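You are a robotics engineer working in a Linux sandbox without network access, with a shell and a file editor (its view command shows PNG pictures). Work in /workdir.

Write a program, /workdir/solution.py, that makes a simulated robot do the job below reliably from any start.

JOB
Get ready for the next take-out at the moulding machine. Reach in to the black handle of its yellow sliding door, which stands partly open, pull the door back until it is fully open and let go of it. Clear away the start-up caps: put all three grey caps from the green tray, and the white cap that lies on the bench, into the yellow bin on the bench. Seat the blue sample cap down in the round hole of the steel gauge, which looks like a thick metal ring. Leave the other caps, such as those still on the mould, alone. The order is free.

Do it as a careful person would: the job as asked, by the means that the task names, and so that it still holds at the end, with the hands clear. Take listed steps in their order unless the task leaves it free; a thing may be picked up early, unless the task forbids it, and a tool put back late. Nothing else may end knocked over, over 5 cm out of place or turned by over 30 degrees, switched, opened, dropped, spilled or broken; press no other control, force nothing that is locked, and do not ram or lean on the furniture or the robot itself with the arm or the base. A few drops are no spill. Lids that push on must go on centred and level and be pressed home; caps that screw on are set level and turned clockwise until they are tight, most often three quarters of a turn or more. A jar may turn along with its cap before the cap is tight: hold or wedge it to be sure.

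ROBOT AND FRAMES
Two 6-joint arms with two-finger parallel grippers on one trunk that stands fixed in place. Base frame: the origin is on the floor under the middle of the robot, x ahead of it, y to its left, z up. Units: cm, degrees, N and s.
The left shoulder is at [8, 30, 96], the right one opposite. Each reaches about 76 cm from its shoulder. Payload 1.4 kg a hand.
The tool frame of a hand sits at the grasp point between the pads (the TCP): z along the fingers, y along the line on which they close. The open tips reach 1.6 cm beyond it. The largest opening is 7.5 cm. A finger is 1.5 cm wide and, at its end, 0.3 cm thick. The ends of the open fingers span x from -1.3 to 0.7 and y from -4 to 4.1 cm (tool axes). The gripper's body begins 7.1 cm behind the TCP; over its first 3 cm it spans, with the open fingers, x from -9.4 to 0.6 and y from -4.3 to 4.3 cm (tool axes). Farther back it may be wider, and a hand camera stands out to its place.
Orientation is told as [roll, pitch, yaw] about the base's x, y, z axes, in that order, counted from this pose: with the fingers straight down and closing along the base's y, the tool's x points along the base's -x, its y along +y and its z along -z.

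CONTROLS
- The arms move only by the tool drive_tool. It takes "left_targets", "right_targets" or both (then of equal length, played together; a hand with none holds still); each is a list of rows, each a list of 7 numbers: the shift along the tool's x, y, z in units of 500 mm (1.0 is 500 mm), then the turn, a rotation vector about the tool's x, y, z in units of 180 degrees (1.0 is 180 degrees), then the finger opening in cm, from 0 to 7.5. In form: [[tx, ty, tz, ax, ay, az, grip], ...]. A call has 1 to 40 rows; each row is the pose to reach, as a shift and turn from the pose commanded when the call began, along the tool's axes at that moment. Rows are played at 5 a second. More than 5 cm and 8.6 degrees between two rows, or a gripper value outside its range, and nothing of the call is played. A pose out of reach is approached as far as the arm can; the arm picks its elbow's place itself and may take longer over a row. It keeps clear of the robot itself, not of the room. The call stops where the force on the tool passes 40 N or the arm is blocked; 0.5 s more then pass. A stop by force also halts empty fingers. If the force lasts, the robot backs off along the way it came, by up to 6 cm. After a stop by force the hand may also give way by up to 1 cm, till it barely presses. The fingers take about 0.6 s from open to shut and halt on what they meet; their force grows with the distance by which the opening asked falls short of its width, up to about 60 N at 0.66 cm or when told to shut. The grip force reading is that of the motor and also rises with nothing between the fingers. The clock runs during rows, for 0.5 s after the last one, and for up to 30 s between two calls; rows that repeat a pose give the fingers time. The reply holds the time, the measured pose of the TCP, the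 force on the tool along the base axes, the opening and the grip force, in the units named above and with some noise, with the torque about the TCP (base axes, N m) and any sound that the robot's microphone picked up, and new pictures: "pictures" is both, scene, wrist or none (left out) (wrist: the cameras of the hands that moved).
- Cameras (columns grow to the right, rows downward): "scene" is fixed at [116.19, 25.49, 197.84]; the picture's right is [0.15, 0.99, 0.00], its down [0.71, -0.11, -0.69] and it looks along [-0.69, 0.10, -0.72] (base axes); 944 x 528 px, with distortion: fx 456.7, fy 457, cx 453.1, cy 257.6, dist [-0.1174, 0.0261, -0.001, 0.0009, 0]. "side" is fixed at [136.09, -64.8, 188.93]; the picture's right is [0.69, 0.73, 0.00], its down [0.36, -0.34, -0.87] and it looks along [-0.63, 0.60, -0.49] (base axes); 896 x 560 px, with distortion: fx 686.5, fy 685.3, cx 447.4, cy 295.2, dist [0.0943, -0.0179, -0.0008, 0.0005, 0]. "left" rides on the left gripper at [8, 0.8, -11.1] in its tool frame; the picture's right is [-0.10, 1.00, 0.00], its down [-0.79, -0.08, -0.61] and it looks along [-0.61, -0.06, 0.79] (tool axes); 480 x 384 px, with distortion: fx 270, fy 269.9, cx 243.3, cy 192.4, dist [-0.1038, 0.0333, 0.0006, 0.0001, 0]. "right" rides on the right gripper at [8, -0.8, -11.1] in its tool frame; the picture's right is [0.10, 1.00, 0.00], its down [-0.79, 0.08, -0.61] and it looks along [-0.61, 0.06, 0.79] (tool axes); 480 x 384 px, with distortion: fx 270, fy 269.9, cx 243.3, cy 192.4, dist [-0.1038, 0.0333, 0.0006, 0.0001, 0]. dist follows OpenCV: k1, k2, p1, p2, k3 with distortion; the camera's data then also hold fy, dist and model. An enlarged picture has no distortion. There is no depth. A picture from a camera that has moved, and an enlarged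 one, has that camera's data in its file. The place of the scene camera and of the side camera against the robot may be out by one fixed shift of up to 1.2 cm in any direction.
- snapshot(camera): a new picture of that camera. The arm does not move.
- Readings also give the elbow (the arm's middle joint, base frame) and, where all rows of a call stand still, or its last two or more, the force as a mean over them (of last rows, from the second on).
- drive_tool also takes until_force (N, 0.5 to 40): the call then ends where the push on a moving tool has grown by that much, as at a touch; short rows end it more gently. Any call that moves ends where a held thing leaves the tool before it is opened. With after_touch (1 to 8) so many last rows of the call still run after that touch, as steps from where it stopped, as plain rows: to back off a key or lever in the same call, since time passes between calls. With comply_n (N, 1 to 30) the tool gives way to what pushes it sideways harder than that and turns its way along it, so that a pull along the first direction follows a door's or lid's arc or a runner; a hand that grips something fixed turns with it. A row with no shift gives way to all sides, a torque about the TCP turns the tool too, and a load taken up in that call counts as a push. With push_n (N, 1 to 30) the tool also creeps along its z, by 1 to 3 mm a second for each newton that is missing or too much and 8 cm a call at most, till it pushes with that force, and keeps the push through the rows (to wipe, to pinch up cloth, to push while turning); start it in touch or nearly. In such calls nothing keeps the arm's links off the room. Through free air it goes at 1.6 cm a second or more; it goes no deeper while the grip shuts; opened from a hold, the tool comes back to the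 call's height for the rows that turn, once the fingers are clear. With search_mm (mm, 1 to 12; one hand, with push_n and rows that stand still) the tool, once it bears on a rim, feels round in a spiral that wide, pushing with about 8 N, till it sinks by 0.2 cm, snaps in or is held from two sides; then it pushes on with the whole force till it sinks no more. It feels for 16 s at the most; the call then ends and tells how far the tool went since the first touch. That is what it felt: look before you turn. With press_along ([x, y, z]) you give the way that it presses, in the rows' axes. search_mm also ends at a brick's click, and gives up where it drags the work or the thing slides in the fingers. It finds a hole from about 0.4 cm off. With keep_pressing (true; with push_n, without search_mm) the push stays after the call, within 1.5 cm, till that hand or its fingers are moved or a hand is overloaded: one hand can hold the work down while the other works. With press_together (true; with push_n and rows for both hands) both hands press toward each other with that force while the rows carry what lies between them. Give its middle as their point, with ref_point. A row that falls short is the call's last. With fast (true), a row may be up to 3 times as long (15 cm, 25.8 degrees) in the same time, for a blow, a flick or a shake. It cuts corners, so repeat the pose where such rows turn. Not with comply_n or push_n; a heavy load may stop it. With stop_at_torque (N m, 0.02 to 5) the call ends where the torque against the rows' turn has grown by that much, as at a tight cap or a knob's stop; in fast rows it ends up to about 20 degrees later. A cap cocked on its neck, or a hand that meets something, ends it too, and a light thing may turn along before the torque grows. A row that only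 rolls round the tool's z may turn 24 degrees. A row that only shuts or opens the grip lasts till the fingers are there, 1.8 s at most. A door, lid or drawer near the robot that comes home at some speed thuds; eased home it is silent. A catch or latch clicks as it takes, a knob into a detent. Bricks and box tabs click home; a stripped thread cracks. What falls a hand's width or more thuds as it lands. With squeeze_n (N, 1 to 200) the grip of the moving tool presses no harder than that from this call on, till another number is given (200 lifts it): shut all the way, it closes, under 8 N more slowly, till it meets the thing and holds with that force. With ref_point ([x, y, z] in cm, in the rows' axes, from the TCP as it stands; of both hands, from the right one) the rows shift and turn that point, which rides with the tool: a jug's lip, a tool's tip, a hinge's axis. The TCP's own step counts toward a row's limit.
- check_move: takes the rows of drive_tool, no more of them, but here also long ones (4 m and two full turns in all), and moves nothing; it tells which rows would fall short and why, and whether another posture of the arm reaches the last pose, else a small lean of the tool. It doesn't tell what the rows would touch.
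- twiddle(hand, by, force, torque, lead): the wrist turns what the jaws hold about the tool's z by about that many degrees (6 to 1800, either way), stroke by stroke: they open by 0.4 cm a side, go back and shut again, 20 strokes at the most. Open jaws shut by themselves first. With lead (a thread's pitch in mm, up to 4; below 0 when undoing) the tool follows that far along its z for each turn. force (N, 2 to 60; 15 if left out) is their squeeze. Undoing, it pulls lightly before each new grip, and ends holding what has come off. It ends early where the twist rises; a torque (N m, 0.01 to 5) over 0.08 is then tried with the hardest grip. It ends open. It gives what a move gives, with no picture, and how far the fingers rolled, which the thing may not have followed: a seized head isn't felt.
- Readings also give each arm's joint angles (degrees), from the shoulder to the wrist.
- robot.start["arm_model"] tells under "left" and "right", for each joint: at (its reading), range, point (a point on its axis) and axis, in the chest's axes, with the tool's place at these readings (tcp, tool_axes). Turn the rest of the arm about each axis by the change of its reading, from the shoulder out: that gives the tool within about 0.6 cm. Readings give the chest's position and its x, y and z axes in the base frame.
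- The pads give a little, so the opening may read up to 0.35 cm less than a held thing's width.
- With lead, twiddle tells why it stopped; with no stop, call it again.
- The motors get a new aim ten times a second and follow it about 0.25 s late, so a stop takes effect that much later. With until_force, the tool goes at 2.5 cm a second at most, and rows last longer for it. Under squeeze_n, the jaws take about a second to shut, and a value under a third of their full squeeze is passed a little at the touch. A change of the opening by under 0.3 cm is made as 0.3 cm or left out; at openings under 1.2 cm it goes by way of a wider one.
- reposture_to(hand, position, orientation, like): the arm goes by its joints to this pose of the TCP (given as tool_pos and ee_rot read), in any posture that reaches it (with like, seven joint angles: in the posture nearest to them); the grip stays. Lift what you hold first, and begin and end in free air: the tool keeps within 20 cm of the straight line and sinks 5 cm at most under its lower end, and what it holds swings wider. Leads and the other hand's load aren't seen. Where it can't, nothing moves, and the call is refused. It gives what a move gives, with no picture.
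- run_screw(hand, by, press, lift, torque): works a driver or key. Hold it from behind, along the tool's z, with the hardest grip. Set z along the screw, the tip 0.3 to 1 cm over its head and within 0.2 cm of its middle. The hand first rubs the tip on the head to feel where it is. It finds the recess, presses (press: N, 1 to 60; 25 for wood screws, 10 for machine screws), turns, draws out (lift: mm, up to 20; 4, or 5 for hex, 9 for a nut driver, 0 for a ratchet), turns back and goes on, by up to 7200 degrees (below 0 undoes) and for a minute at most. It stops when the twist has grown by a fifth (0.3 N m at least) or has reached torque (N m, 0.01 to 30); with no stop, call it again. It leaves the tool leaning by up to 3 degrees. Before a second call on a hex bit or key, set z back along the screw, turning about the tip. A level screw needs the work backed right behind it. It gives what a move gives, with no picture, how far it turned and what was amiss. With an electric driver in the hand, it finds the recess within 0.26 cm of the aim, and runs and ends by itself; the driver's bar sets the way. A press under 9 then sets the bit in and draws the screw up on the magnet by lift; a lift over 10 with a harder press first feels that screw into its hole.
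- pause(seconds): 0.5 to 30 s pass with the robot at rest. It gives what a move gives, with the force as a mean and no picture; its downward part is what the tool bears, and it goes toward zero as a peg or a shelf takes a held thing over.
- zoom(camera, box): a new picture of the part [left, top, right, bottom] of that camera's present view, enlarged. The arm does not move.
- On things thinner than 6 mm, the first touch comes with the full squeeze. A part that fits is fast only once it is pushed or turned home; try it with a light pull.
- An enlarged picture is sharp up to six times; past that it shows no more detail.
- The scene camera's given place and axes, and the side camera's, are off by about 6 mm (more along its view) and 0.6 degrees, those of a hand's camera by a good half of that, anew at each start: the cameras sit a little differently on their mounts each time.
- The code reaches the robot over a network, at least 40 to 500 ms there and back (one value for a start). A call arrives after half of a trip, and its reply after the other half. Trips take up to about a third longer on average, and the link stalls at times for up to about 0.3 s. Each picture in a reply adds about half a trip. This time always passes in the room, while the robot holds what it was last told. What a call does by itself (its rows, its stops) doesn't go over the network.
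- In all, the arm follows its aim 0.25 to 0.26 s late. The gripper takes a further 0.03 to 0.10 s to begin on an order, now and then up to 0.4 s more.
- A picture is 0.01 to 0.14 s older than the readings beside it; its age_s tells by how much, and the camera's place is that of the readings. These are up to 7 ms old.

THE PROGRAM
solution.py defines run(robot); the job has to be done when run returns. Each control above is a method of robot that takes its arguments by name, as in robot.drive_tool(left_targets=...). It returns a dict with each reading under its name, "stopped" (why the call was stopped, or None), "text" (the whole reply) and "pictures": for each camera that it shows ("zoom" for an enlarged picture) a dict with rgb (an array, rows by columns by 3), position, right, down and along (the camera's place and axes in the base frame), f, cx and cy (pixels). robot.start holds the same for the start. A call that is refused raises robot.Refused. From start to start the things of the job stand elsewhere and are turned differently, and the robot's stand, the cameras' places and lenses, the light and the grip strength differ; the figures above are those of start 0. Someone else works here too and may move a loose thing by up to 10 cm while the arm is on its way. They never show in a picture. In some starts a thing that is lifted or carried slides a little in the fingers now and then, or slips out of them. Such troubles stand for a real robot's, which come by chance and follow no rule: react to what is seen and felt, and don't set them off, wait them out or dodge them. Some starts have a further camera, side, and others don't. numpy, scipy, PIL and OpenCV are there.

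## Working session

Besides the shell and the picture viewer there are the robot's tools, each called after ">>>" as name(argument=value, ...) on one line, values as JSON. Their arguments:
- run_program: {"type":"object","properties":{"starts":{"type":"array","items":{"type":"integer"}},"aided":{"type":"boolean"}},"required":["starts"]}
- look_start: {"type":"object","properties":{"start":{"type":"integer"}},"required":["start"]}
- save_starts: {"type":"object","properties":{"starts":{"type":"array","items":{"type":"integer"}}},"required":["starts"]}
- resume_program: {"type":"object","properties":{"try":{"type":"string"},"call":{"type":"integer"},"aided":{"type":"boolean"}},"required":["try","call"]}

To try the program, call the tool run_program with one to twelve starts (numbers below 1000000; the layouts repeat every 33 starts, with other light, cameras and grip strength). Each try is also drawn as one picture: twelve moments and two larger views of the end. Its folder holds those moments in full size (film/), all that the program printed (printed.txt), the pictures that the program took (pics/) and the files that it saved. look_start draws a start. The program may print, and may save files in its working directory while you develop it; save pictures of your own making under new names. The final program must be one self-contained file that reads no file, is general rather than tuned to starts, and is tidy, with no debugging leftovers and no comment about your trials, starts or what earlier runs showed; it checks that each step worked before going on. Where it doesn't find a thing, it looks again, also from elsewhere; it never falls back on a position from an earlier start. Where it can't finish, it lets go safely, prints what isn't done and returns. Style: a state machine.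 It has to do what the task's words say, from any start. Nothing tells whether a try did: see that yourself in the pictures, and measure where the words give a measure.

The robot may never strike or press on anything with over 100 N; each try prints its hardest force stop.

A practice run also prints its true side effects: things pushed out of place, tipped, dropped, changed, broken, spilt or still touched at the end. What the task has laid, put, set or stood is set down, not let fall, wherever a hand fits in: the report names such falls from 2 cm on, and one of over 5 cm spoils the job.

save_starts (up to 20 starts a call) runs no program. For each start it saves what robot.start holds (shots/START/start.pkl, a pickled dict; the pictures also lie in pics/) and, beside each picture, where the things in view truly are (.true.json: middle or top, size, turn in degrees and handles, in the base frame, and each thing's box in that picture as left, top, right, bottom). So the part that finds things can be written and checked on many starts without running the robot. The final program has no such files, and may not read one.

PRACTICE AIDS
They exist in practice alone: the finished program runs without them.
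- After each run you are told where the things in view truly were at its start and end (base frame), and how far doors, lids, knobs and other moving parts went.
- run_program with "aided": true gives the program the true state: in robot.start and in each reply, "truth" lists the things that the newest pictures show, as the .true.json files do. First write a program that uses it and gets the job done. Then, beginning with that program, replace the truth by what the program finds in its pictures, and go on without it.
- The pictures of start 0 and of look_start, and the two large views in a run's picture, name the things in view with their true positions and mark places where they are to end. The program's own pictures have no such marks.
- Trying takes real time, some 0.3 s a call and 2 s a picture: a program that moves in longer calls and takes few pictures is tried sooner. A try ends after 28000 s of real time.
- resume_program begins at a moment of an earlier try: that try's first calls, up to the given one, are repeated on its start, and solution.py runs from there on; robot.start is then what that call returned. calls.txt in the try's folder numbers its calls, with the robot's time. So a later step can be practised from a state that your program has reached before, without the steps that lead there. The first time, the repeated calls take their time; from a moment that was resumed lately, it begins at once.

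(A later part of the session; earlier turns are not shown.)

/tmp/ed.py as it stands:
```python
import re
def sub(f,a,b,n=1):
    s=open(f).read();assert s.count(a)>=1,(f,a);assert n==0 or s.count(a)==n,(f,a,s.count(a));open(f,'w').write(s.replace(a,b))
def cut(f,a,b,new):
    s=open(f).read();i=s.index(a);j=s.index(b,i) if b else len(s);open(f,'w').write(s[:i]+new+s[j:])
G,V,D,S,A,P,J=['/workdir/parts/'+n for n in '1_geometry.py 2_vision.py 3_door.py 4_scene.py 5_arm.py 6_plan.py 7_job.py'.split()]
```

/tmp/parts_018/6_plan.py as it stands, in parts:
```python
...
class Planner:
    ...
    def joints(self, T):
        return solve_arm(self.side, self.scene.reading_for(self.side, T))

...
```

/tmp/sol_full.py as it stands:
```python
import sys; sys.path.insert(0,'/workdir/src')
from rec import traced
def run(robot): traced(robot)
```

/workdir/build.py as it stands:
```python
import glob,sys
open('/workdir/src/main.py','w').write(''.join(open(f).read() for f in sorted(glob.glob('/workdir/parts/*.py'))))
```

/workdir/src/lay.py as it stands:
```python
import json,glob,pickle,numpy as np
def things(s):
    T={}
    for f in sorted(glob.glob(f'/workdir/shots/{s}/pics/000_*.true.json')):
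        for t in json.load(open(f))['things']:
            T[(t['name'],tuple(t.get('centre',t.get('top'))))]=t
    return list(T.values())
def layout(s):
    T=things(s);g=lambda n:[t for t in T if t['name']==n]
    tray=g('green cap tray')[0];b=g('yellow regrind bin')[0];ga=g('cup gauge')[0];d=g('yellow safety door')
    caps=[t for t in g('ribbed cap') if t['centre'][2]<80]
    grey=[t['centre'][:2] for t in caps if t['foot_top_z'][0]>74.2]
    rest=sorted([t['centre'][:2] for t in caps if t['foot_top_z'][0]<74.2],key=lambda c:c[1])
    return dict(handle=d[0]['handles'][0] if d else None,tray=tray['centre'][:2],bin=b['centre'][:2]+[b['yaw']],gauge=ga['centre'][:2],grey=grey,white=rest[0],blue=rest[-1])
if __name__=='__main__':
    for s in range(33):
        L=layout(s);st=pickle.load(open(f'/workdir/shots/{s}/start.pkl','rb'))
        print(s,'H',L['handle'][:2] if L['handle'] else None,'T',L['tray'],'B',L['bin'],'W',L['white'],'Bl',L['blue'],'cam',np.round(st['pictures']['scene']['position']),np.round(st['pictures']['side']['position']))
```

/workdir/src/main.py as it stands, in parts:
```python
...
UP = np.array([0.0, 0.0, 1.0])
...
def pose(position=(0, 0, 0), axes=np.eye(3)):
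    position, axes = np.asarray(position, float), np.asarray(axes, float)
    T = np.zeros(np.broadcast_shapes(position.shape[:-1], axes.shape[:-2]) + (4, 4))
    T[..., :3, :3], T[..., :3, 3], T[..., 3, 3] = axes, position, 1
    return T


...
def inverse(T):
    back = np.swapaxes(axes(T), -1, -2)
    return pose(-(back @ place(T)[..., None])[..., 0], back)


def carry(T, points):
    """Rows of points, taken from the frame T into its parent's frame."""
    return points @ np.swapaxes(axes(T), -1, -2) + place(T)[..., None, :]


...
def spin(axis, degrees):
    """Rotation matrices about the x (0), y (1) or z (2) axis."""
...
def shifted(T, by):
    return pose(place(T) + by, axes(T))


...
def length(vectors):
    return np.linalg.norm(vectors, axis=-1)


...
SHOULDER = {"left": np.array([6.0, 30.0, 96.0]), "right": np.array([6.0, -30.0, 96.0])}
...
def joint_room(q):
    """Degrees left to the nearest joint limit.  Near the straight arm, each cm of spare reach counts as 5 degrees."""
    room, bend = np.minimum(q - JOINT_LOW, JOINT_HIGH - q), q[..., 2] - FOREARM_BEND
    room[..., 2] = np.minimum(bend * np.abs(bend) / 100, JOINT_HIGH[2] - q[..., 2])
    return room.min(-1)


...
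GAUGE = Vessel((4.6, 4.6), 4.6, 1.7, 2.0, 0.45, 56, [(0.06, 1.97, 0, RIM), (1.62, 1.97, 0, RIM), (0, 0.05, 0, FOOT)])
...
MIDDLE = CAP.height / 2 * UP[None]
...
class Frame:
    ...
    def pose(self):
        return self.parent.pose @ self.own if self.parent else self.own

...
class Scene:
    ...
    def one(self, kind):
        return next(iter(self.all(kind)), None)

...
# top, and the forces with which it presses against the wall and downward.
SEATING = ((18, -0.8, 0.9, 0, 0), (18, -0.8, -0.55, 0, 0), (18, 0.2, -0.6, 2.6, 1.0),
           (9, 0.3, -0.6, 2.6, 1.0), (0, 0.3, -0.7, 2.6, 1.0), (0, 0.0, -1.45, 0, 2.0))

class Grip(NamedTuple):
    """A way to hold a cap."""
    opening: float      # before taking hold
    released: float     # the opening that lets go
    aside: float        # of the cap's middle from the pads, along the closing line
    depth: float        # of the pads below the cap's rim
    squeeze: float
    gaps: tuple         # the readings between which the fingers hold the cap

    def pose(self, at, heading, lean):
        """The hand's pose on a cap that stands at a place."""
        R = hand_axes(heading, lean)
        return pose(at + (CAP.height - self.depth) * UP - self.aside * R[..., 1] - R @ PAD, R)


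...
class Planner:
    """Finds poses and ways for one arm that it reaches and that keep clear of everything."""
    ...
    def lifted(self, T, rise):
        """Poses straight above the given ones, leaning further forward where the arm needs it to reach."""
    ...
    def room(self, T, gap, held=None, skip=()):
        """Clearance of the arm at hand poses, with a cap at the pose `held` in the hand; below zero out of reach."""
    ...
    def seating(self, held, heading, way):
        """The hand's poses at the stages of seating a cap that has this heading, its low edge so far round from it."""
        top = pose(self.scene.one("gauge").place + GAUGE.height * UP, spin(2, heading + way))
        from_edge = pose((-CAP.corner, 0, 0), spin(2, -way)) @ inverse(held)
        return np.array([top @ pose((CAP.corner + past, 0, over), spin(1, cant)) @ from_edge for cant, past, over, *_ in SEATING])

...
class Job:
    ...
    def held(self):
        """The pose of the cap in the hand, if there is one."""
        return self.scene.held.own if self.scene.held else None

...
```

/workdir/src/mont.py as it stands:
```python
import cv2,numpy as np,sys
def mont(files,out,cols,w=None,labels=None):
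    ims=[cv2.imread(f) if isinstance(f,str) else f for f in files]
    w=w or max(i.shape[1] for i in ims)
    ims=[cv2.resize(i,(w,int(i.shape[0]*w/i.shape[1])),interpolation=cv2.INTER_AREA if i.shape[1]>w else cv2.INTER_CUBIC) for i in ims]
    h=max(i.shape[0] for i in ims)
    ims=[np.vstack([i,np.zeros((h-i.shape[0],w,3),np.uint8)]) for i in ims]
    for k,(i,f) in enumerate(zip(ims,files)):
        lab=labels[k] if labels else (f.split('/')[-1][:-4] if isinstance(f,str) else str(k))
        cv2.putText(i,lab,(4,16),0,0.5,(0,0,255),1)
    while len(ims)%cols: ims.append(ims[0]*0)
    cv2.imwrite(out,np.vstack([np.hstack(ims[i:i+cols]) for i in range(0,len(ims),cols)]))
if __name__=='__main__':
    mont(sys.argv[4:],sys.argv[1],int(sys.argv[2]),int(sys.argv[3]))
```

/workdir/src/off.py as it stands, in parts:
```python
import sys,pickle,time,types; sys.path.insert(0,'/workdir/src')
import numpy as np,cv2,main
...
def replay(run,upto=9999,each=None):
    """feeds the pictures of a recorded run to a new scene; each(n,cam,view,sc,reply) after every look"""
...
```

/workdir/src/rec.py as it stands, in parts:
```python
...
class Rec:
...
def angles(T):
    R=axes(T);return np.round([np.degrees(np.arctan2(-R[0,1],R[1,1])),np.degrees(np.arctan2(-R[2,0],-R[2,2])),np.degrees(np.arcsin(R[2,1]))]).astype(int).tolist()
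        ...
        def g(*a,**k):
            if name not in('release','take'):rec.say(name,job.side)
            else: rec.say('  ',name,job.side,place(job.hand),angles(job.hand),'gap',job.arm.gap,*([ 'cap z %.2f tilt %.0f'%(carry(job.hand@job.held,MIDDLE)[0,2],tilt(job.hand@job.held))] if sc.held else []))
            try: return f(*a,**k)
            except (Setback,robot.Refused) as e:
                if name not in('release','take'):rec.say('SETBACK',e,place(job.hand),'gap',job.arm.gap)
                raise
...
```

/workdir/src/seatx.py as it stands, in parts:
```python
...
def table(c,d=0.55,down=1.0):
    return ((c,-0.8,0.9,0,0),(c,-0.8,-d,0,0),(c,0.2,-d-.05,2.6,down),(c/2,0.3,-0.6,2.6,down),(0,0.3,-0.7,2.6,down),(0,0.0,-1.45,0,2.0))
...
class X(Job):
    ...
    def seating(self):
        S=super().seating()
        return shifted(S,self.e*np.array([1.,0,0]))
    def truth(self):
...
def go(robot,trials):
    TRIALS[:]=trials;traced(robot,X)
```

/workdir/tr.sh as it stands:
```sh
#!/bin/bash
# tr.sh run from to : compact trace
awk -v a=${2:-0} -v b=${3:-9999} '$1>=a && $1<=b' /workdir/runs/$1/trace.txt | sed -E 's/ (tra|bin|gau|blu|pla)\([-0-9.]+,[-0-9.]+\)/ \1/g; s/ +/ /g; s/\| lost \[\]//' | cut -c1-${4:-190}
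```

```bash
cd /workdir; export OMP_NUM_THREADS=1 OPENBLAS_NUM_THREADS=1; ./tr.sh 027_start194 8 60 200 | tail -32; cat > /tmp/d10.py <<'E'
import sys; sys.path.insert(0,'/workdir/src')
from off import *
sc=replay('027_start194',int(sys.argv[1]));sc=sc[0] if isinstance(sc,tuple) else sc
pl=Planner(sc,'left');held=sc.held.own;g=sc.one('gauge');print(g.place,carry(held,MIDDLE),angles(inverse(held)))
for hd in (-10,0,10):
  for way in (-120,-90,90,120):
    st=pl.seating(held,hd,way);Ts=np.array([*st,pl.lifted(st[0],2.5),pl.lifted(st[-1],5.0)])
    print(hd,way,'room',np.round(joint_room(pl.joints(Ts))),'clear',pl.room(st[[1,-1]],7.2,skip=[g]),angles(st[1]),pl.joints(st[1]))
E
python3 /tmp/d10.py 52
```

```text
 9 25 look gau blu*(61.9,47.3)err(0.40,-0.12)  inbin 0
 14 34 offer_sample left
 16 37 look tra gau*(74.3,33.7)err(0.28,-0.20) pla pla  inbin 0 held True [1.07 0.01 1.38] tilt 13
 18 40 look tra gau*(74.1,33.7)err(-0.15,-0.05)  inbin 0 held True [1.15 0.02 1.25] tilt 27
 18 40 blue-gauge [ 0.17 -0.11 6.22] tilt 26.6 true [ 0.3 -0.2 6.2] 27 gauge [74.0, 33.9, 75.0] F [-2.8 -1.4 1.2]
 20 43 look tra gau*(74.1,33.7)err(-0.08,-0.11)  inbin 0 held True [1.18 0.04 1.2 ] tilt 27
 20 43 blue-gauge [-0.03 -0.05 3.61] tilt 27.1 true [ 0.2 -0.1 3.6] 27 gauge [74.0, 33.9, 75.0] F [7. 1.6 1.1]
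 23 53 look tra gau*(73.8,34.3)err(-0.07,-0.52)  inbin 0 held False [1.18 0.04 1.21] tilt 1
 23 53 blue-gauge [0.09 0.07 0.34] tilt 0.7 true [0. 0. 0.3] 0 gauge [73.9, 34.8, 75.0] F [1.7 1. 4.1]
 24 55 release left [73.74 34.44 77.77] [11, 49, 0] gap 5.62 cap z 76.09 tilt 1
 28 59 look tra gau*(74.2,34.6)err(0.28,-0.19) pla pla  inbin 0 held True [1.18 0.05 1.2 ] tilt 15
 30 62 look tra gau*(74.0,34.5)err(0.13,-0.28)  inbin 0 held True [1.17 0.04 1.22] tilt 18
 30 62 blue-gauge [0.01 0.26 5.7 ] tilt 17.5 true [0.2 0.2 5.7] 18 gauge [73.9, 34.8, 75.0] F [-8.5 0. -0.3]
 32 65 look tra gau*(74.0,34.6)err(0.15,-0.24)  inbin 0 held True [ 1.18 -0.02 1.21] tilt 18
 32 65 blue-gauge [-0.13 0.24 3.21] tilt 18.3 true [0.1 0.3 3.2] 18 gauge [73.9, 34.8, 75.0] F [0.3 0.4 1.3]
 36 75 look tra gau*(74.3,34.6)err(0.11,-0.24)  inbin 0 held True [ 1.22 -0.02 1.14] tilt 1
 36 75 blue-gauge [ 0.3 -0.05 1.59] tilt 1.4 true [ 0.5 -0.1 1.6] 2 gauge [74.2, 34.8, 75.0] F [-8.3 -0.4 6.9]
 40 82 look tra gau*(74.4,34.5)err(0.23,-0.27) pla pla  inbin 0 held True [ 1.15 -0. 1.24] tilt 14
 42 85 look tra gau*(74.3,34.5)err(0.12,-0.31)  inbin 0 held True [1.12 0.01 1.3 ] tilt 27
 42 85 blue-gauge [ 0.38 -0.05 6.11] tilt 27.1 true [ 0.4 -0.1 6.1] 27 gauge [74.2, 34.8, 75.0] F [-8. 0.1 1.1]
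 44 88 look tra gau*(74.3,34.5)err(0.09,-0.29)  inbin 0 held True [ 1.14 -0.02 1.28] tilt 27
 44 88 blue-gauge [ 0.28 -0.09 3.56] tilt 27.4 true [ 0.4 -0.1 3.6] 27 gauge [74.2, 34.8, 75.0] F [1.5 0. 1.6]
 48 98 look tra gau*(74.8,34.4)err(0.18,-0.10)  inbin 0 held True [ 1.16 -0.02 1.24] tilt 1
 48 98 blue-gauge [ 0.18 -0.1 1.6 ] tilt 1.2 true [ 0.4 -0.1 1.6] 2 gauge [74.6, 34.5, 75.0] F [7.2 1.1 5.4]
 52 106 look tra gau*(75.0,34.3)err(0.31,-0.20) pla  inbin 0 held True [ 1.13 -0.01 1.26] tilt 12
 56 111 look tra gau*(75.0,34.3)err(0.29,-0.19) pla pla  inbin 0 held True [1.14 0. 1.26] tilt 14
 60 117 look tra gau*(75.0,34.3)err(0.31,-0.22) pla  inbin 0 held True [1.16 0.01 1.23] tilt 13
[ 74.18  34.62  74.03] [[ 1.15 -0.01  1.25]] [0, 50, 0]
-10 -120 room [ 24.  24.  27.  16.   4.   3.  23.   7.] clear [ 1.31  2.27] [-9, 59, 16] [  3.37  67.83  62.4  -11.59  -2.66  19.19]
-10 -90 room [ 10.  10.  11.   8.   3.   3.   9.   7.] clear [ 2.83  2.27] [-10, 50, 18] [  2.06  73.09  45.9    7.78   1.96  21.19]
-10 90 room [-6. -6. -8. -2.  3.  3.  3.  7.] clear [-9.    2.27] [-10, 50, -18] [ 10.8   88.2  -10.19  30.75 -27.44   0.44]
-10 120 room [ 11.  11.  11.   8.   3.   3.  10.   7.] clear [ 1.33  2.27] [-11, 59, -15] [ 10.8   74.94  46.43   1.33 -26.92  -1.32]
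0 -120 room [ 21.  21.  24.  15.   6.   5.  21.   3.] clear [ 1.31  2.27] [1, 59, 16] [ 1.18 68.99 59.9  -9.91  7.88 13.06]
0 -90 room [ 6.  7.  7.  6.  5.  5.  5.  3.] clear [ 2.83  2.27] [0, 50, 18] [  0.33  76.17  39.42  12.1   11.14  13.82]
0 90 room [ 2.  2.  1.  3.  5.  5.  6.  3.] clear [ 2.86  2.27] [0, 50, -18] [  9.44  81.72  27.51  20.18 -19.03  -7.85]
0 120 room [ 18.  17.  19.  13.   6.   5.  17.   3.] clear [ 1.33  2.27] [-1, 59, -15] [  8.98  70.82  55.58  -6.23 -16.97  -8.2 ]
10 -120 room [ 16.  16.  18.  12.   5.   5.  16.   3.] clear [ 1.31  2.27] [11, 59, 16] [-0.84 71.58 54.11 -5.21 18.18  6.68]
10 -90 room [ 0.  1. -1.  2.  4.  5.  4.  3.] clear [ 2.83  2.27] [10, 50, 18] [-1.22 84.74 21.45 23.65 19.98  6.08]
10 90 room [ 7.  7.  7.  6.  5.  5.  6.  3.] clear [ 2.86  2.27] [10, 50, -18] [  7.86  75.47  40.67  11.4  -10.13 -15.5 ]
10 120 room [ 22.  22.  25.  16.   5.   5.  21.   3.] clear [ 1.33  2.27] [9, 59, -15] [  6.92  68.65  60.43 -10.14  -6.61 -14.52]
```

```bash
cd /workdir; python3 - <<'E'
import sys;sys.path.insert(0,'/tmp')
from ed import *
sub('src/seatx.py','return shifted(S,self.e*np.array([1.,0,0]))','''r=(self.scene.one('gauge').place-SHOULDER[self.side])*(1,1,0)
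        return shifted(S,self.e*r/length(r))''')
E
cat > solution.py <<'E'
import sys; sys.path.insert(0,'/workdir/src')
from seatx import *
def run(robot):
    A,B=table(18),table(25,0.6)
    go(robot,[('B',B,-0.3),('B',B,-0.7),('A',A,-0.3),('A',A,-0.7),('B',B,-0.1),('B',B,-0.3),('B',B,-0.5)])
E
```

```text
(no output)
```

>>> run_program(starts=[174,157,161,62,55,44,190,48], aided=true)

```text
start 174: the program ran to its end; ended at 231 s after 99 calls; force stops 0; side effects: sample cap is still touched; picture: runs/028_start174/film.png
truly, at the start (base frame, cm): yellow safety door middle [26.4, 45.6, 151.0], slid to 50.0 (shut 0.0, open 82.0); ribbed cap middle [60.2, 12.5, 75.7], turned 0.0 degrees; yellow regrind bin middle [76.3, -20.8, 79.0], turned -55.0 degrees; ribbed cap middle [66.7, 12.8, 75.7], turned 40.0 degrees; ribbed cap middle [60.4, 6.0, 75.7], turned 80.0 degrees; ribbed cap middle [54.7, 36.2, 75.3], turned 42.0 degrees; bore of the cup gauge top [72.2, 26.0, 74.4], turned 0.0 degrees; ribbed cap middle [57.4, -22.6, 75.3], turned 160.0 degrees; cup gauge middle [72.2, 26.0, 75.0], turned 0.0 degrees; green cap tray middle [70.2, 7.0, 75.7], turned 0.0 degrees
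truly, at the end (base frame, cm): yellow safety door middle [26.4, 45.6, 151.0], slid to 50.0 (shut 0.0, open 82.0); ribbed cap middle [60.2, 12.5, 75.7], turned 0.0 degrees; yellow regrind bin middle [76.3, -20.8, 79.0], turned -55.0 degrees; ribbed cap middle [66.7, 12.8, 75.7], turned 40.0 degrees; ribbed cap middle [60.4, 6.0, 75.7], turned 80.0 degrees; ribbed cap middle [70.9, 25.5, 80.4], turned -22.0 degrees; bore of the cup gauge top [71.1, 25.5, 74.4], turned 3.0 degrees; ribbed cap middle [57.4, -22.6, 75.3], turned 160.0 degrees; cup gauge middle [71.1, 25.5, 75.0], turned 3.0 degrees; green cap tray middle [70.2, 7.0, 75.7], turned 0.0 degrees
truly, parts that move: yellow safety door slides from 0 (shut) to 820 (open) mm: 500 at the start, 500 to 500 on the way, 500 at the end
TRIAL B -0.3 OK  [0.  0.  0.4] 0 moved [-0.1  0.4] seat [ 8. 93.] held [0.9 0.1 1.4] in
TRIAL B -0.7 OK  [0.  0.  0.3] 0 moved [-0.6 -1. ] seat [-15. -92.] held [0.9 0.  1.4] in
TRIAL A -0.3 OK  [0.  0.  0.4] 0 moved [-0.1  0.8] seat [ 2. 92.] held [0.9 0.1 1.4] in
TRIAL A -0.7 OK  [0.  0.  0.4] 1 moved [-0.2 -0.4] seat [ -8. -92.] held [1.  0.  1.3] in
TRIAL B -0.1 BAD [ 0.1 -0.1  1.5] 2 moved [0.3 0. ] seat [ 1. 91.] held [1.  0.1 1.3] the cap does not go into the hole
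TRIAL B -0.3 OK  [0.  0.  0.3] 0 moved [-0.2  0.4] seat [ 3. 91.] held [0.9 0.1 1.4] in
TRIAL B -0.5 OK  [0.  0.  0.4] 0 moved [-0.3 -0.7] seat [ -9. -91.] held [0.9 0.  1.4] in
Not done: put the three grey caps and the white cap into the bin
Not done: seat the blue cap in the gauge
Not done: pull the door fully open

start 157: the program ran to its end; ended at 210 s after 101 calls; force stops 0; side effects: sample cap is still touched; picture: runs/028_start157/film.png
truly, at the start (base frame, cm): yellow safety door middle [26.4, 45.6, 151.0], slid to 50.0 (shut 0.0, open 82.0); ribbed cap middle [56.4, 12.5, 75.7], turned 0.0 degrees; yellow regrind bin middle [74.9, -23.4, 79.0], turned 8.0 degrees; ribbed cap middle [62.9, 12.8, 75.7], turned 40.0 degrees; ribbed cap middle [56.6, 6.0, 75.7], turned 80.0 degrees; ribbed cap middle [64.7, 35.7, 75.3], turned -86.0 degrees; bore of the cup gauge top [68.4, 26.0, 74.4], turned 0.0 degrees; ribbed cap middle [57.7, -17.7, 75.3], turned 162.0 degrees; cup gauge middle [68.4, 26.0, 75.0], turned 0.0 degrees; green cap tray middle [66.4, 7.0, 75.7], turned 0.0 degrees
truly, at the end (base frame, cm): yellow safety door middle [26.4, 45.6, 151.0], slid to 50.0 (shut 0.0, open 82.0); ribbed cap middle [56.4, 12.5, 75.7], turned 0.0 degrees; yellow regrind bin middle [74.9, -23.4, 79.0], turned 8.0 degrees; ribbed cap middle [62.9, 12.8, 75.7], turned 40.0 degrees; ribbed cap middle [56.6, 6.0, 75.7], turned 80.0 degrees; ribbed cap middle [68.0, 25.6, 80.7], turned -154.0 degrees; bore of the cup gauge top [68.0, 25.6, 74.4], turned 0.0 degrees; ribbed cap middle [57.7, -17.7, 75.3], turned 162.0 degrees; cup gauge middle [68.0, 25.6, 75.0], turned 0.0 degrees; green cap tray middle [66.4, 7.0, 75.7], turned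 0.0 degrees
truly, parts that move: yellow safety door slides from 0 (shut) to 820 (open) mm: 500 at the start, 500 to 500 on the way, 500 at the end
TRIAL B -0.3 OK  [0.  0.  0.1] 0 moved [0.  0.2] seat [ 5. 90.] held [1.1 0.  1.6] in
TRIAL B -0.7 OK  [0.  0.  0.2] 1 moved [-0.3 -0.5] seat [-15. -90.] held [1.1 0.  1.6] in
TRIAL A -0.3 OK  [0.  0.  0.3] 0 moved [0.  0.2] seat [-11.  89.] held [1.2 0.  1.6] in
TRIAL A -0.7 OK  [0.  0.  0.4] 2 moved [0. 0.] seat [-11.  89.] held [1.2 0.  1.6] in
TRIAL B -0.1 OK  [0.  0.  0.2] 0 moved [0.1 0.3] seat [-10.  88.] held [1.2 0.  1.6] in
TRIAL B -0.3 OK  [0.1 0.  0.3] 1 moved [-0.2 -1. ] seat [ -4. -88.] held [ 1.1 -0.   1.6] in
TRIAL B -0.5 OK  [0.  0.  0.3] 1 moved [0.  0.4] seat [-9. 89.] held [1.2 0.  1.5] in
Not done: put the three grey caps and the white cap into the bin
Not done: seat the blue cap in the gauge
Not done: pull the door fully open

start 161: the program ran to its end; ended at 218 s after 104 calls; force stops 0; side effects: sample cap is still touched; picture: runs/028_start161/film.png
truly, at the start (base frame, cm): yellow safety door middle [21.4, 60.6, 151.0], slid to 50.0 (shut 0.0, open 82.0); ribbed cap middle [62.0, 20.4, 75.7], turned 0.0 degrees; yellow regrind bin middle [73.6, -7.1, 79.0], turned -4.0 degrees; ribbed cap middle [68.5, 20.7, 75.7], turned 40.0 degrees; ribbed cap middle [62.2, 13.9, 75.7], turned 80.0 degrees; ribbed cap middle [61.5, 47.4, 75.3], turned -45.0 degrees; bore of the cup gauge top [74.0, 33.9, 74.4], turned 0.0 degrees; ribbed cap middle [50.0, -13.9, 75.3], turned 0.0 degrees; cup gauge middle [74.0, 33.9, 75.0], turned 0.0 degrees; green cap tray middle [72.0, 14.9, 75.7], turned 0.0 degrees
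truly, at the end (base frame, cm): yellow safety door middle [21.4, 60.6, 151.0], slid to 50.0 (shut 0.0, open 82.0); ribbed cap middle [62.0, 20.4, 75.7], turned 0.0 degrees; yellow regrind bin middle [73.6, -7.1, 79.0], turned -4.0 degrees; ribbed cap middle [68.5, 20.7, 75.7], turned 40.0 degrees; ribbed cap middle [62.2, 13.9, 75.7], turned 80.0 degrees; ribbed cap middle [72.7, 33.3, 80.4], turned -65.0 degrees; bore of the cup gauge top [72.7, 33.2, 74.4], turned 2.0 degrees; ribbed cap middle [50.0, -13.9, 75.3], turned 0.0 degrees; cup gauge middle [72.7, 33.2, 75.0], turned 2.0 degrees; green cap tray middle [72.0, 14.9, 75.7], turned 0.0 degrees; left bench drawer middle [80.0, -1.7, 61.6], slid to 0.0 (shut 0.0, open 36.0)
truly, parts that move: yellow safety door slides from 0 (shut) to 820 (open) mm: 500 at the start, 500 to 500 on the way, 500 at the end; left bench drawer slides from 0 (shut) to 360 (open) mm: 0 at the start, 0 to 0 on the way, 0 at the end
TRIAL B -0.3 OK  [0.  0.  0.3] 1 moved [-0.2 -0.4] seat [ -7. -95.] held [ 1.1 -0.   1.5] in
TRIAL B -0.7 OK  [0.  0.  0.2] 1 moved [-0.4  0.6] seat [10. 94.] held [1.2 0.  1.3] in
TRIAL A -0.3 OK  [0.  0.  0.2] 0 moved [ 0.  -0.2] seat [ -2. -92.] held [ 1.2 -0.   1.3] in
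TRIAL A -0.7 OK  [0.  0.  0.3] 1 moved [-0.2 -0.5] seat [ -2. -93.] held [ 1.1 -0.   1.4] in
TRIAL B -0.1 OK  [0.  0.  0.2] 0 moved [-0.1  0.3] seat [ 7. 92.] held [ 1.1 -0.   1.4] in
TRIAL B -0.3 OK  [0.  0.  0.3] 0 moved [-0.1  0.1] seat [ 7. 91.] held [ 1.1 -0.   1.4] in
TRIAL B -0.5 OK  [-0.1  0.1  0.2] 0 moved [-0.1 -0.6] seat [ -1. -91.] held [ 1.1 -0.   1.4] in
Not done: put the three grey caps and the white cap into the bin
Not done: seat the blue cap in the gauge
Not done: pull the door fully open

start 62: the program ran to its end; ended at 198 s after 97 calls; force stops 0; side effects: sample cap is still touched; picture: runs/028_start62/film.png
truly, at the start (base frame, cm): yellow safety door middle [21.4, 60.6, 151.0], slid to 50.0 (shut 0.0, open 82.0); ribbed cap middle [62.0, 20.4, 75.7], turned 0.0 degrees; yellow regrind bin middle [73.6, -7.1, 79.0], turned -4.0 degrees; ribbed cap middle [68.5, 20.7, 75.7], turned 40.0 degrees; ribbed cap middle [62.2, 13.9, 75.7], turned 80.0 degrees; ribbed cap middle [61.5, 47.4, 75.3], turned -45.0 degrees; bore of the cup gauge top [74.0, 33.9, 74.4], turned 0.0 degrees; ribbed cap middle [50.0, -13.9, 75.3], turned 0.0 degrees; cup gauge middle [74.0, 33.9, 75.0], turned 0.0 degrees; green cap tray middle [72.0, 14.9, 75.7], turned 0.0 degrees
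truly, at the end (base frame, cm): yellow safety door middle [21.4, 60.6, 151.0], slid to 50.0 (shut 0.0, open 82.0); ribbed cap middle [62.0, 20.4, 75.7], turned 0.0 degrees; yellow regrind bin middle [73.6, -7.1, 79.0], turned -4.0 degrees; ribbed cap middle [68.5, 20.7, 75.7], turned 40.0 degrees; ribbed cap middle [62.2, 13.9, 75.7], turned 80.0 degrees; ribbed cap middle [75.0, 34.1, 84.0], turned -50.0 degrees; bore of the cup gauge top [74.5, 33.5, 74.4], turned -2.0 degrees; ribbed cap middle [50.0, -13.9, 75.3], turned 0.0 degrees; cup gauge middle [74.5, 33.5, 75.0], turned -2.0 degrees; green cap tray middle [72.0, 14.9, 75.7], turned 0.0 degrees; mould cleaner spray can middle [114.5, 50.0, 82.9], turned -95.0 degrees; mould cleaner spray button middle [114.5, 50.0, 92.9], slid to -0.0 (shut 0.0, open 0.3); left bench drawer middle [80.0, -1.7, 61.6], slid to 0.0 (shut 0.0, open 36.0)
truly, parts that move: yellow safety door slides from 0 (shut) to 820 (open) mm: 500 at the start, 500 to 500 on the way, 500 at the end; left bench drawer slides from 0 (shut) to 360 (open) mm: 0 at the start, 0 to 0 on the way, 0 at the end; mould cleaner spray button slides from 0 (shut) to 3 (open) mm: -0 at the start, -0 to -0 on the way, -0 at the end
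TRIAL B -0.3 BAD [0.2 0.  1.6] 0 moved [ 0. -1.] seat [ -2. -97.] held [ 1.1 -0.   1.3] the cap does not go into the hole
TRIAL B -0.7 OK  [0.  0.  0.3] 0 moved [-0.3  0.6] seat [  7. 100.] held [1.2 0.  1.2] in
TRIAL A -0.3 OK  [0.  0.  0.3] 0 moved [-0.1  0.4] seat [ 9. 97.] held [1.1 0.  1.3] in
TRIAL A -0.7 BAD [-0.1  0.   1.2] 10 moved [0.3 0.8] seat [-4. 88.] held [1.4 0.  1.1] in
TRIAL B -0.1 BAD [0.8 0.1 1.6] 12 moved [ 0.2 -0.2] seat [  7. -88.] held [ 1.5 -0.1  1. ] in
TRIAL B -0.3 BAD [1.  0.  1.7] 11 moved [ 0.5 -0.9] seat [  4. -89.] held [ 1.9 -0.1  0.5] in
TRIAL B -0.5 BAD [0.6 0.6 3.8] 27 moved [0. 0.] seat [11. 91.] held [ 1.9 -0.1  0.4] the cap and the gauge are not both to be seen
Not done: put the three grey caps and the white cap into the bin
Not done: seat the blue cap in the gauge
Not done: pull the door fully open

start 55: the program ran to its end; ended at 209 s after 104 calls; force stops 0; side effects: sample cap is still touched; picture: runs/028_start55/film.png
truly, at the start (base frame, cm): yellow safety door middle [1.4, 70.6, 151.0], slid to 50.0 (shut 0.0, open 82.0); ribbed cap middle [47.4, 37.5, 75.7], turned 0.0 degrees; yellow regrind bin middle [75.8, 6.1, 79.0], turned 152.0 degrees; ribbed cap middle [53.9, 37.8, 75.7], turned 40.0 degrees; ribbed cap middle [47.6, 31.0, 75.7], turned 80.0 degrees; ribbed cap middle [46.8, 61.3, 75.3], turned 162.0 degrees; bore of the cup gauge top [59.4, 51.0, 74.4], turned 0.0 degrees; ribbed cap middle [41.3, -0.7, 75.3], turned 113.0 degrees; green cap tray middle [57.4, 32.0, 75.7], turned 0.0 degrees; cup gauge middle [59.4, 51.0, 75.0], turned 0.0 degrees; left bench drawer middle [60.0, 8.3, 61.6], slid to 0.0 (shut 0.0, open 36.0)
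truly, at the end (base frame, cm): yellow safety door middle [1.4, 70.6, 151.0], slid to 50.0 (shut 0.0, open 82.0); ribbed cap middle [47.4, 37.5, 75.7], turned 0.0 degrees; yellow regrind bin middle [75.8, 6.1, 79.0], turned 152.0 degrees; ribbed cap middle [53.9, 37.8, 75.7], turned 40.0 degrees; ribbed cap middle [47.6, 31.0, 75.7], turned 80.0 degrees; ribbed cap middle [58.9, 50.8, 81.1], turned 152.0 degrees; bore of the cup gauge top [58.9, 50.8, 74.4], turned 0.0 degrees; ribbed cap middle [41.3, -0.7, 75.3], turned 113.0 degrees; cup gauge middle [58.9, 50.8, 75.0], turned 0.0 degrees; green cap tray middle [57.4, 32.0, 75.7], turned 0.0 degrees; mould cleaner spray can middle [94.5, 60.0, 82.9], turned -95.0 degrees; mould cleaner spray button middle [94.5, 60.0, 92.9], slid to -0.0 (shut 0.0, open 0.3)
truly, parts that move: yellow safety door slides from 0 (shut) to 820 (open) mm: 500 at the start, 500 to 500 on the way, 500 at the end; left bench drawer slides from 0 (shut) to 360 (open) mm: 0 at the start, 0 to 0 on the way, 0 at the end; mould cleaner spray button slides from 0 (shut) to 3 (open) mm: -0 at the start, -0 to -0 on the way, -0 at the end
TRIAL B -0.3 OK  [0.  0.  0.6] 1 moved [-0.2  0.2] seat [31. 90.] held [ 0.4 -0.   1.8] in
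TRIAL B -0.7 OK  [0.  0.  0.6] 1 moved [-0.1 -0.5] seat [ 17. -89.] held [ 0.3 -0.   1.9] in
TRIAL A -0.3 OK  [0.  0.  0.6] 1 moved [-0.1  0.2] seat [21. 89.] held [ 0.4 -0.   1.8] in
TRIAL A -0.7 BAD [-0.1 -0.1  1.6] 0 moved [ 0.  -0.1] seat [ 21. -89.] held [ 0.3 -0.   1.9] the cap does not go into the hole
TRIAL B -0.1 OK  [0.  0.  0.6] 0 moved [0. 0.] seat [ 22. -90.] held [ 0.3 -0.   2. ] in
TRIAL B -0.3 OK  [-0.1  0.   0.6] 1 moved [0. 0.] seat [ 22. -89.] held [ 0.3 -0.   2. ] in
TRIAL B -0.5 OK  [0.  0.  0.6] 1 moved [-0.1  0. ] seat [21. 89.] held [0.4 0.  1.8] in
Not done: put the three grey caps and the white cap into the bin
Not done: seat the blue cap in the gauge
Not done: pull the door fully open

start 44: the program ran to its end; ended at 211 s after 105 calls; force stops 0; side effects: sample cap is still touched; picture: runs/028_start44/film.png
truly, at the start (base frame, cm): yellow safety door middle [1.4, 70.6, 151.0], slid to 50.0 (shut 0.0, open 82.0); ribbed cap middle [42.0, 32.1, 75.7], turned 0.0 degrees; yellow regrind bin middle [56.1, 0.7, 79.0], turned 2.0 degrees; ribbed cap middle [48.5, 32.4, 75.7], turned 40.0 degrees; ribbed cap middle [42.2, 25.6, 75.7], turned 80.0 degrees; ribbed cap middle [30.7, 40.0, 75.3], turned -100.0 degrees; bore of the cup gauge top [54.0, 45.6, 74.4], turned 0.0 degrees; ribbed cap middle [36.7, 8.8, 75.3], turned -114.0 degrees; green cap tray middle [52.0, 26.6, 75.7], turned 0.0 degrees; cup gauge middle [54.0, 45.6, 75.0], turned 0.0 degrees; left bench drawer middle [60.0, 8.3, 61.6], slid to 0.0 (shut 0.0, open 36.0)
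truly, at the end (base frame, cm): yellow safety door middle [1.4, 70.6, 151.0], slid to 50.0 (shut 0.0, open 82.0); ribbed cap middle [42.0, 32.1, 75.7], turned 0.0 degrees; yellow regrind bin middle [56.1, 0.7, 79.0], turned 2.0 degrees; ribbed cap middle [48.5, 32.4, 75.7], turned 40.0 degrees; ribbed cap middle [42.2, 25.6, 75.7], turned 80.0 degrees; ribbed cap middle [53.7, 45.5, 80.7], turned -127.0 degrees; bore of the cup gauge top [53.8, 45.5, 74.4], turned 0.0 degrees; ribbed cap middle [36.7, 8.8, 75.3], turned -114.0 degrees; cup gauge middle [53.8, 45.5, 75.0], turned 0.0 degrees; green cap tray middle [52.0, 26.6, 75.7], turned 0.0 degrees; left bench drawer middle [60.0, 8.3, 61.6], slid to 0.0 (shut 0.0, open 36.0); mould cleaner spray can middle [94.5, 60.0, 82.9], turned -95.0 degrees; mould cleaner spray button middle [94.5, 60.0, 92.9], slid to -0.0 (shut 0.0, open 0.3)
truly, parts that move: yellow safety door slides from 0 (shut) to 820 (open) mm: 500 at the start, 500 to 500 on the way, 500 at the end; left bench drawer slides from 0 (shut) to 360 (open) mm: 0 at the start, 0 to 0 on the way, 0 at the end; mould cleaner spray button slides from 0 (shut) to 3 (open) mm: -0 at the start, -0 to -0 on the way, -0 at the end
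TRIAL B -0.3 OK  [-0.1  0.   0.3] 1 moved [-0.1  0.2] seat [31. 90.] held [ 0.1 -0.   1.9] in
TRIAL B -0.7 OK  [0.  0.  0.3] 2 moved [-0.1 -0.1] seat [ 13. -90.] held [ 0.1 -0.   1.8] in
TRIAL A -0.3 OK  [0.  0.  0.3] 2 moved [0. 0.] seat [ 16. -90.] held [0.1 0.  1.9] in
TRIAL A -0.7 OK  [0.  0.  0.5] 2 moved [ 0.  -0.1] seat [ 17. -90.] held [ 0.1 -0.   1.9] in
TRIAL B -0.1 OK  [ 0.  -0.1  0.3] 0 moved [0. 0.] seat [ 15. -89.] held [ 0.1 -0.   1.9] in
TRIAL B -0.3 OK  [0.  0.  0.3] 1 moved [ 0.  -0.2] seat [ 16. -89.] held [ 0.1 -0.   1.9] in
TRIAL B -0.5 OK  [0.  0.  0.3] 1 moved [0.  0.1] seat [19. 90.] held [ 0.2 -0.   1.8] in
Not done: put the three grey caps and the white cap into the bin
Not done: seat the blue cap in the gauge
Not done: pull the door fully open

start 190: the program ran to its end; ended at 241 s after 101 calls; force stops 0; side effects: sample cap is still touched; picture: runs/028_start190/film.png
truly, at the start (base frame, cm): yellow safety door middle [26.4, 45.6, 151.0], slid to 50.0 (shut 0.0, open 82.0); ribbed cap middle [56.4, 12.5, 75.7], turned 0.0 degrees; yellow regrind bin middle [74.9, -23.4, 79.0], turned 8.0 degrees; ribbed cap middle [62.9, 12.8, 75.7], turned 40.0 degrees; ribbed cap middle [56.6, 6.0, 75.7], turned 80.0 degrees; ribbed cap middle [64.7, 35.7, 75.3], turned -86.0 degrees; bore of the cup gauge top [68.4, 26.0, 74.4], turned 0.0 degrees; ribbed cap middle [57.7, -17.7, 75.3], turned 162.0 degrees; cup gauge middle [68.4, 26.0, 75.0], turned 0.0 degrees; green cap tray middle [66.4, 7.0, 75.7], turned 0.0 degrees
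truly, at the end (base frame, cm): yellow safety door middle [26.4, 45.6, 151.0], slid to 50.0 (shut 0.0, open 82.0); ribbed cap middle [56.4, 12.5, 75.7], turned 0.0 degrees; yellow regrind bin middle [74.9, -23.4, 79.0], turned 8.0 degrees; ribbed cap middle [62.9, 12.8, 75.7], turned 40.0 degrees; ribbed cap middle [56.6, 6.0, 75.7], turned 80.0 degrees; ribbed cap middle [67.6, 26.0, 80.7], turned -91.0 degrees; bore of the cup gauge top [67.7, 26.0, 74.4], turned -1.0 degrees; ribbed cap middle [57.7, -17.7, 75.3], turned 162.0 degrees; cup gauge middle [67.7, 26.0, 75.0], turned -1.0 degrees; green cap tray middle [66.4, 7.0, 75.7], turned 0.0 degrees
truly, parts that move: yellow safety door slides from 0 (shut) to 820 (open) mm: 500 at the start, 500 to 500 on the way, 500 at the end
TRIAL B -0.3 OK  [0.  0.  0.1] 0 moved [-0.1  0.3] seat [ 3. 90.] held [1.2 0.1 1.7] in
TRIAL B -0.7 OK  [0.  0.  0.2] 0 moved [-0.3 -0.7] seat [-11. -90.] held [1.1 0.  1.8] in
TRIAL A -0.3 OK  [0.  0.  0.2] 0 moved [0.  0.2] seat [-1. 90.] held [1.2 0.1 1.7] in
TRIAL A -0.7 OK  [0.  0.  0.2] 1 moved [-0.1  0.3] seat [-4. 90.] held [1.2 0.1 1.6] in
TRIAL B -0.1 OK  [0.  0.  0.4] 0 moved [-0.1 -0.2] seat [ -6. -88.] held [1.2 0.  1.6] in
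TRIAL B -0.3 OK  [0.  0.  0.1] 0 moved [0. 0.] seat [-4. 89.] held [1.2 0.1 1.6] in
TRIAL B -0.5 OK  [0.  0.  0.2] 0 moved [0.  0.1] seat [-5. 88.] held [1.2 0.1 1.6] in
Not done: put the three grey caps and the white cap into the bin
Not done: seat the blue cap in the gauge
Not done: pull the door fully open

start 48: the program ran to its end; ended at 201 s after 98 calls; force stops 0; side effects: sample cap is still touched; picture: runs/028_start48/film.png
truly, at the start (base frame, cm): yellow safety door middle [1.4, 65.6, 151.0], slid to 50.0 (shut 0.0, open 82.0); ribbed cap middle [38.7, 32.5, 75.7], turned 0.0 degrees; yellow regrind bin middle [61.8, -3.3, 79.0], turned 36.0 degrees; ribbed cap middle [45.2, 32.8, 75.7], turned 40.0 degrees; ribbed cap middle [38.9, 26.0, 75.7], turned 80.0 degrees; ribbed cap middle [38.9, 54.6, 75.3], turned 36.0 degrees; bore of the cup gauge top [50.7, 46.0, 74.4], turned 0.0 degrees; ribbed cap middle [39.6, 2.0, 75.3], turned -177.0 degrees; green cap tray middle [48.7, 27.0, 75.7], turned 0.0 degrees; cup gauge middle [50.7, 46.0, 75.0], turned 0.0 degrees; left bench drawer middle [60.0, 3.3, 61.6], slid to 0.0 (shut 0.0, open 36.0)
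truly, at the end (base frame, cm): yellow safety door middle [1.4, 65.6, 151.0], slid to 50.0 (shut 0.0, open 82.0); ribbed cap middle [38.7, 32.5, 75.7], turned 0.0 degrees; yellow regrind bin middle [61.8, -3.3, 79.0], turned 36.0 degrees; ribbed cap middle [45.2, 32.8, 75.7], turned 40.0 degrees; ribbed cap middle [38.9, 26.0, 75.7], turned 80.0 degrees; ribbed cap middle [50.4, 45.9, 80.6], turned 69.0 degrees; bore of the cup gauge top [50.6, 46.0, 74.4], turned 0.0 degrees; ribbed cap middle [39.6, 2.0, 75.3], turned -177.0 degrees; cup gauge middle [50.6, 46.0, 75.0], turned 0.0 degrees; green cap tray middle [48.7, 27.0, 75.7], turned 0.0 degrees
truly, parts that move: yellow safety door slides from 0 (shut) to 820 (open) mm: 500 at the start, 500 to 500 on the way, 500 at the end; left bench drawer slides from 0 (shut) to 360 (open) mm: 0 at the start, 0 to 0 on the way, 0 at the end
TRIAL B -0.3 OK  [0.  0.  0.3] 1 moved [-0.1  0.1] seat [30. 90.] held [0.2 0.  1.9] in
TRIAL B -0.7 BAD [-0.2  0.   1.6] 0 moved [0. 0.] seat [ 18. -89.] held [0.1 0.  1.9] the cap does not go into the hole
TRIAL A -0.3 OK  [0.  0.  0.3] 0 moved [0. 0.] seat [ 22. -90.] held [0.1 0.  1.9] in
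TRIAL A -0.7 BAD [ 0.  -0.1  1.6] 1 moved [ 0.  -0.1] seat [ 27. -89.] held [0.1 0.  2. ] the cap does not go into the hole
TRIAL B -0.1 OK  [0.  0.  0.1] 0 moved [0. 0.] seat [ 24. -89.] held [ 0.3 -0.   2.3] in
TRIAL B -0.3 OK  [0.  0.  0.1] 1 moved [0. 0.] seat [ 26. -89.] held [0.3 0.  2.3] in
TRIAL B -0.5 OK  [0.  0.  0.1] 1 moved [0. 0.] seat [16. 89.] held [0.3 0.  2.2] in
Not done: put the three grey caps and the white cap into the bin
Not done: seat the blue cap in the gauge
Not done: pull the door fully open
```

```bash
cd /workdir; cat > /tmp/e2.py <<'E'
import sys;sys.path.insert(0,'/tmp')
from ed import *
cut(P,"SEATING = (","\n\nclass Grip",'''SEATING = ((25, -0.8, 0.9, 0, 0), (25, -0.8, -0.6, 0, 0), (25, 0.2, -0.65, 2.6, 1.0),
           (12, 0.3, -0.6, 2.6, 1.0), (0, 0.3, -0.7, 2.6, 1.0), (0, 0.0, -1.45, 0, 2.0))
CREEP = 0.65        # a leaning hand creeps outward as it presses down, by this much times the sine of its lean
''')
sub(P,'''        top = pose(self.scene.one("gauge").place + GAUGE.height * UP, spin(2, heading + way))
''','''        hole = self.scene.one("gauge").place + GAUGE.height * UP
        outward = (hole - SHOULDER[self.side]) * (1, 1, 0)
        top = pose(hole - CREEP * length(held[2, :2]) * outward / length(outward), spin(2, heading + way))
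''')
E
python3 /tmp/e2.py; python3 build.py; cp /tmp/sol_full.py solution.py
```

```text
(no output)
```

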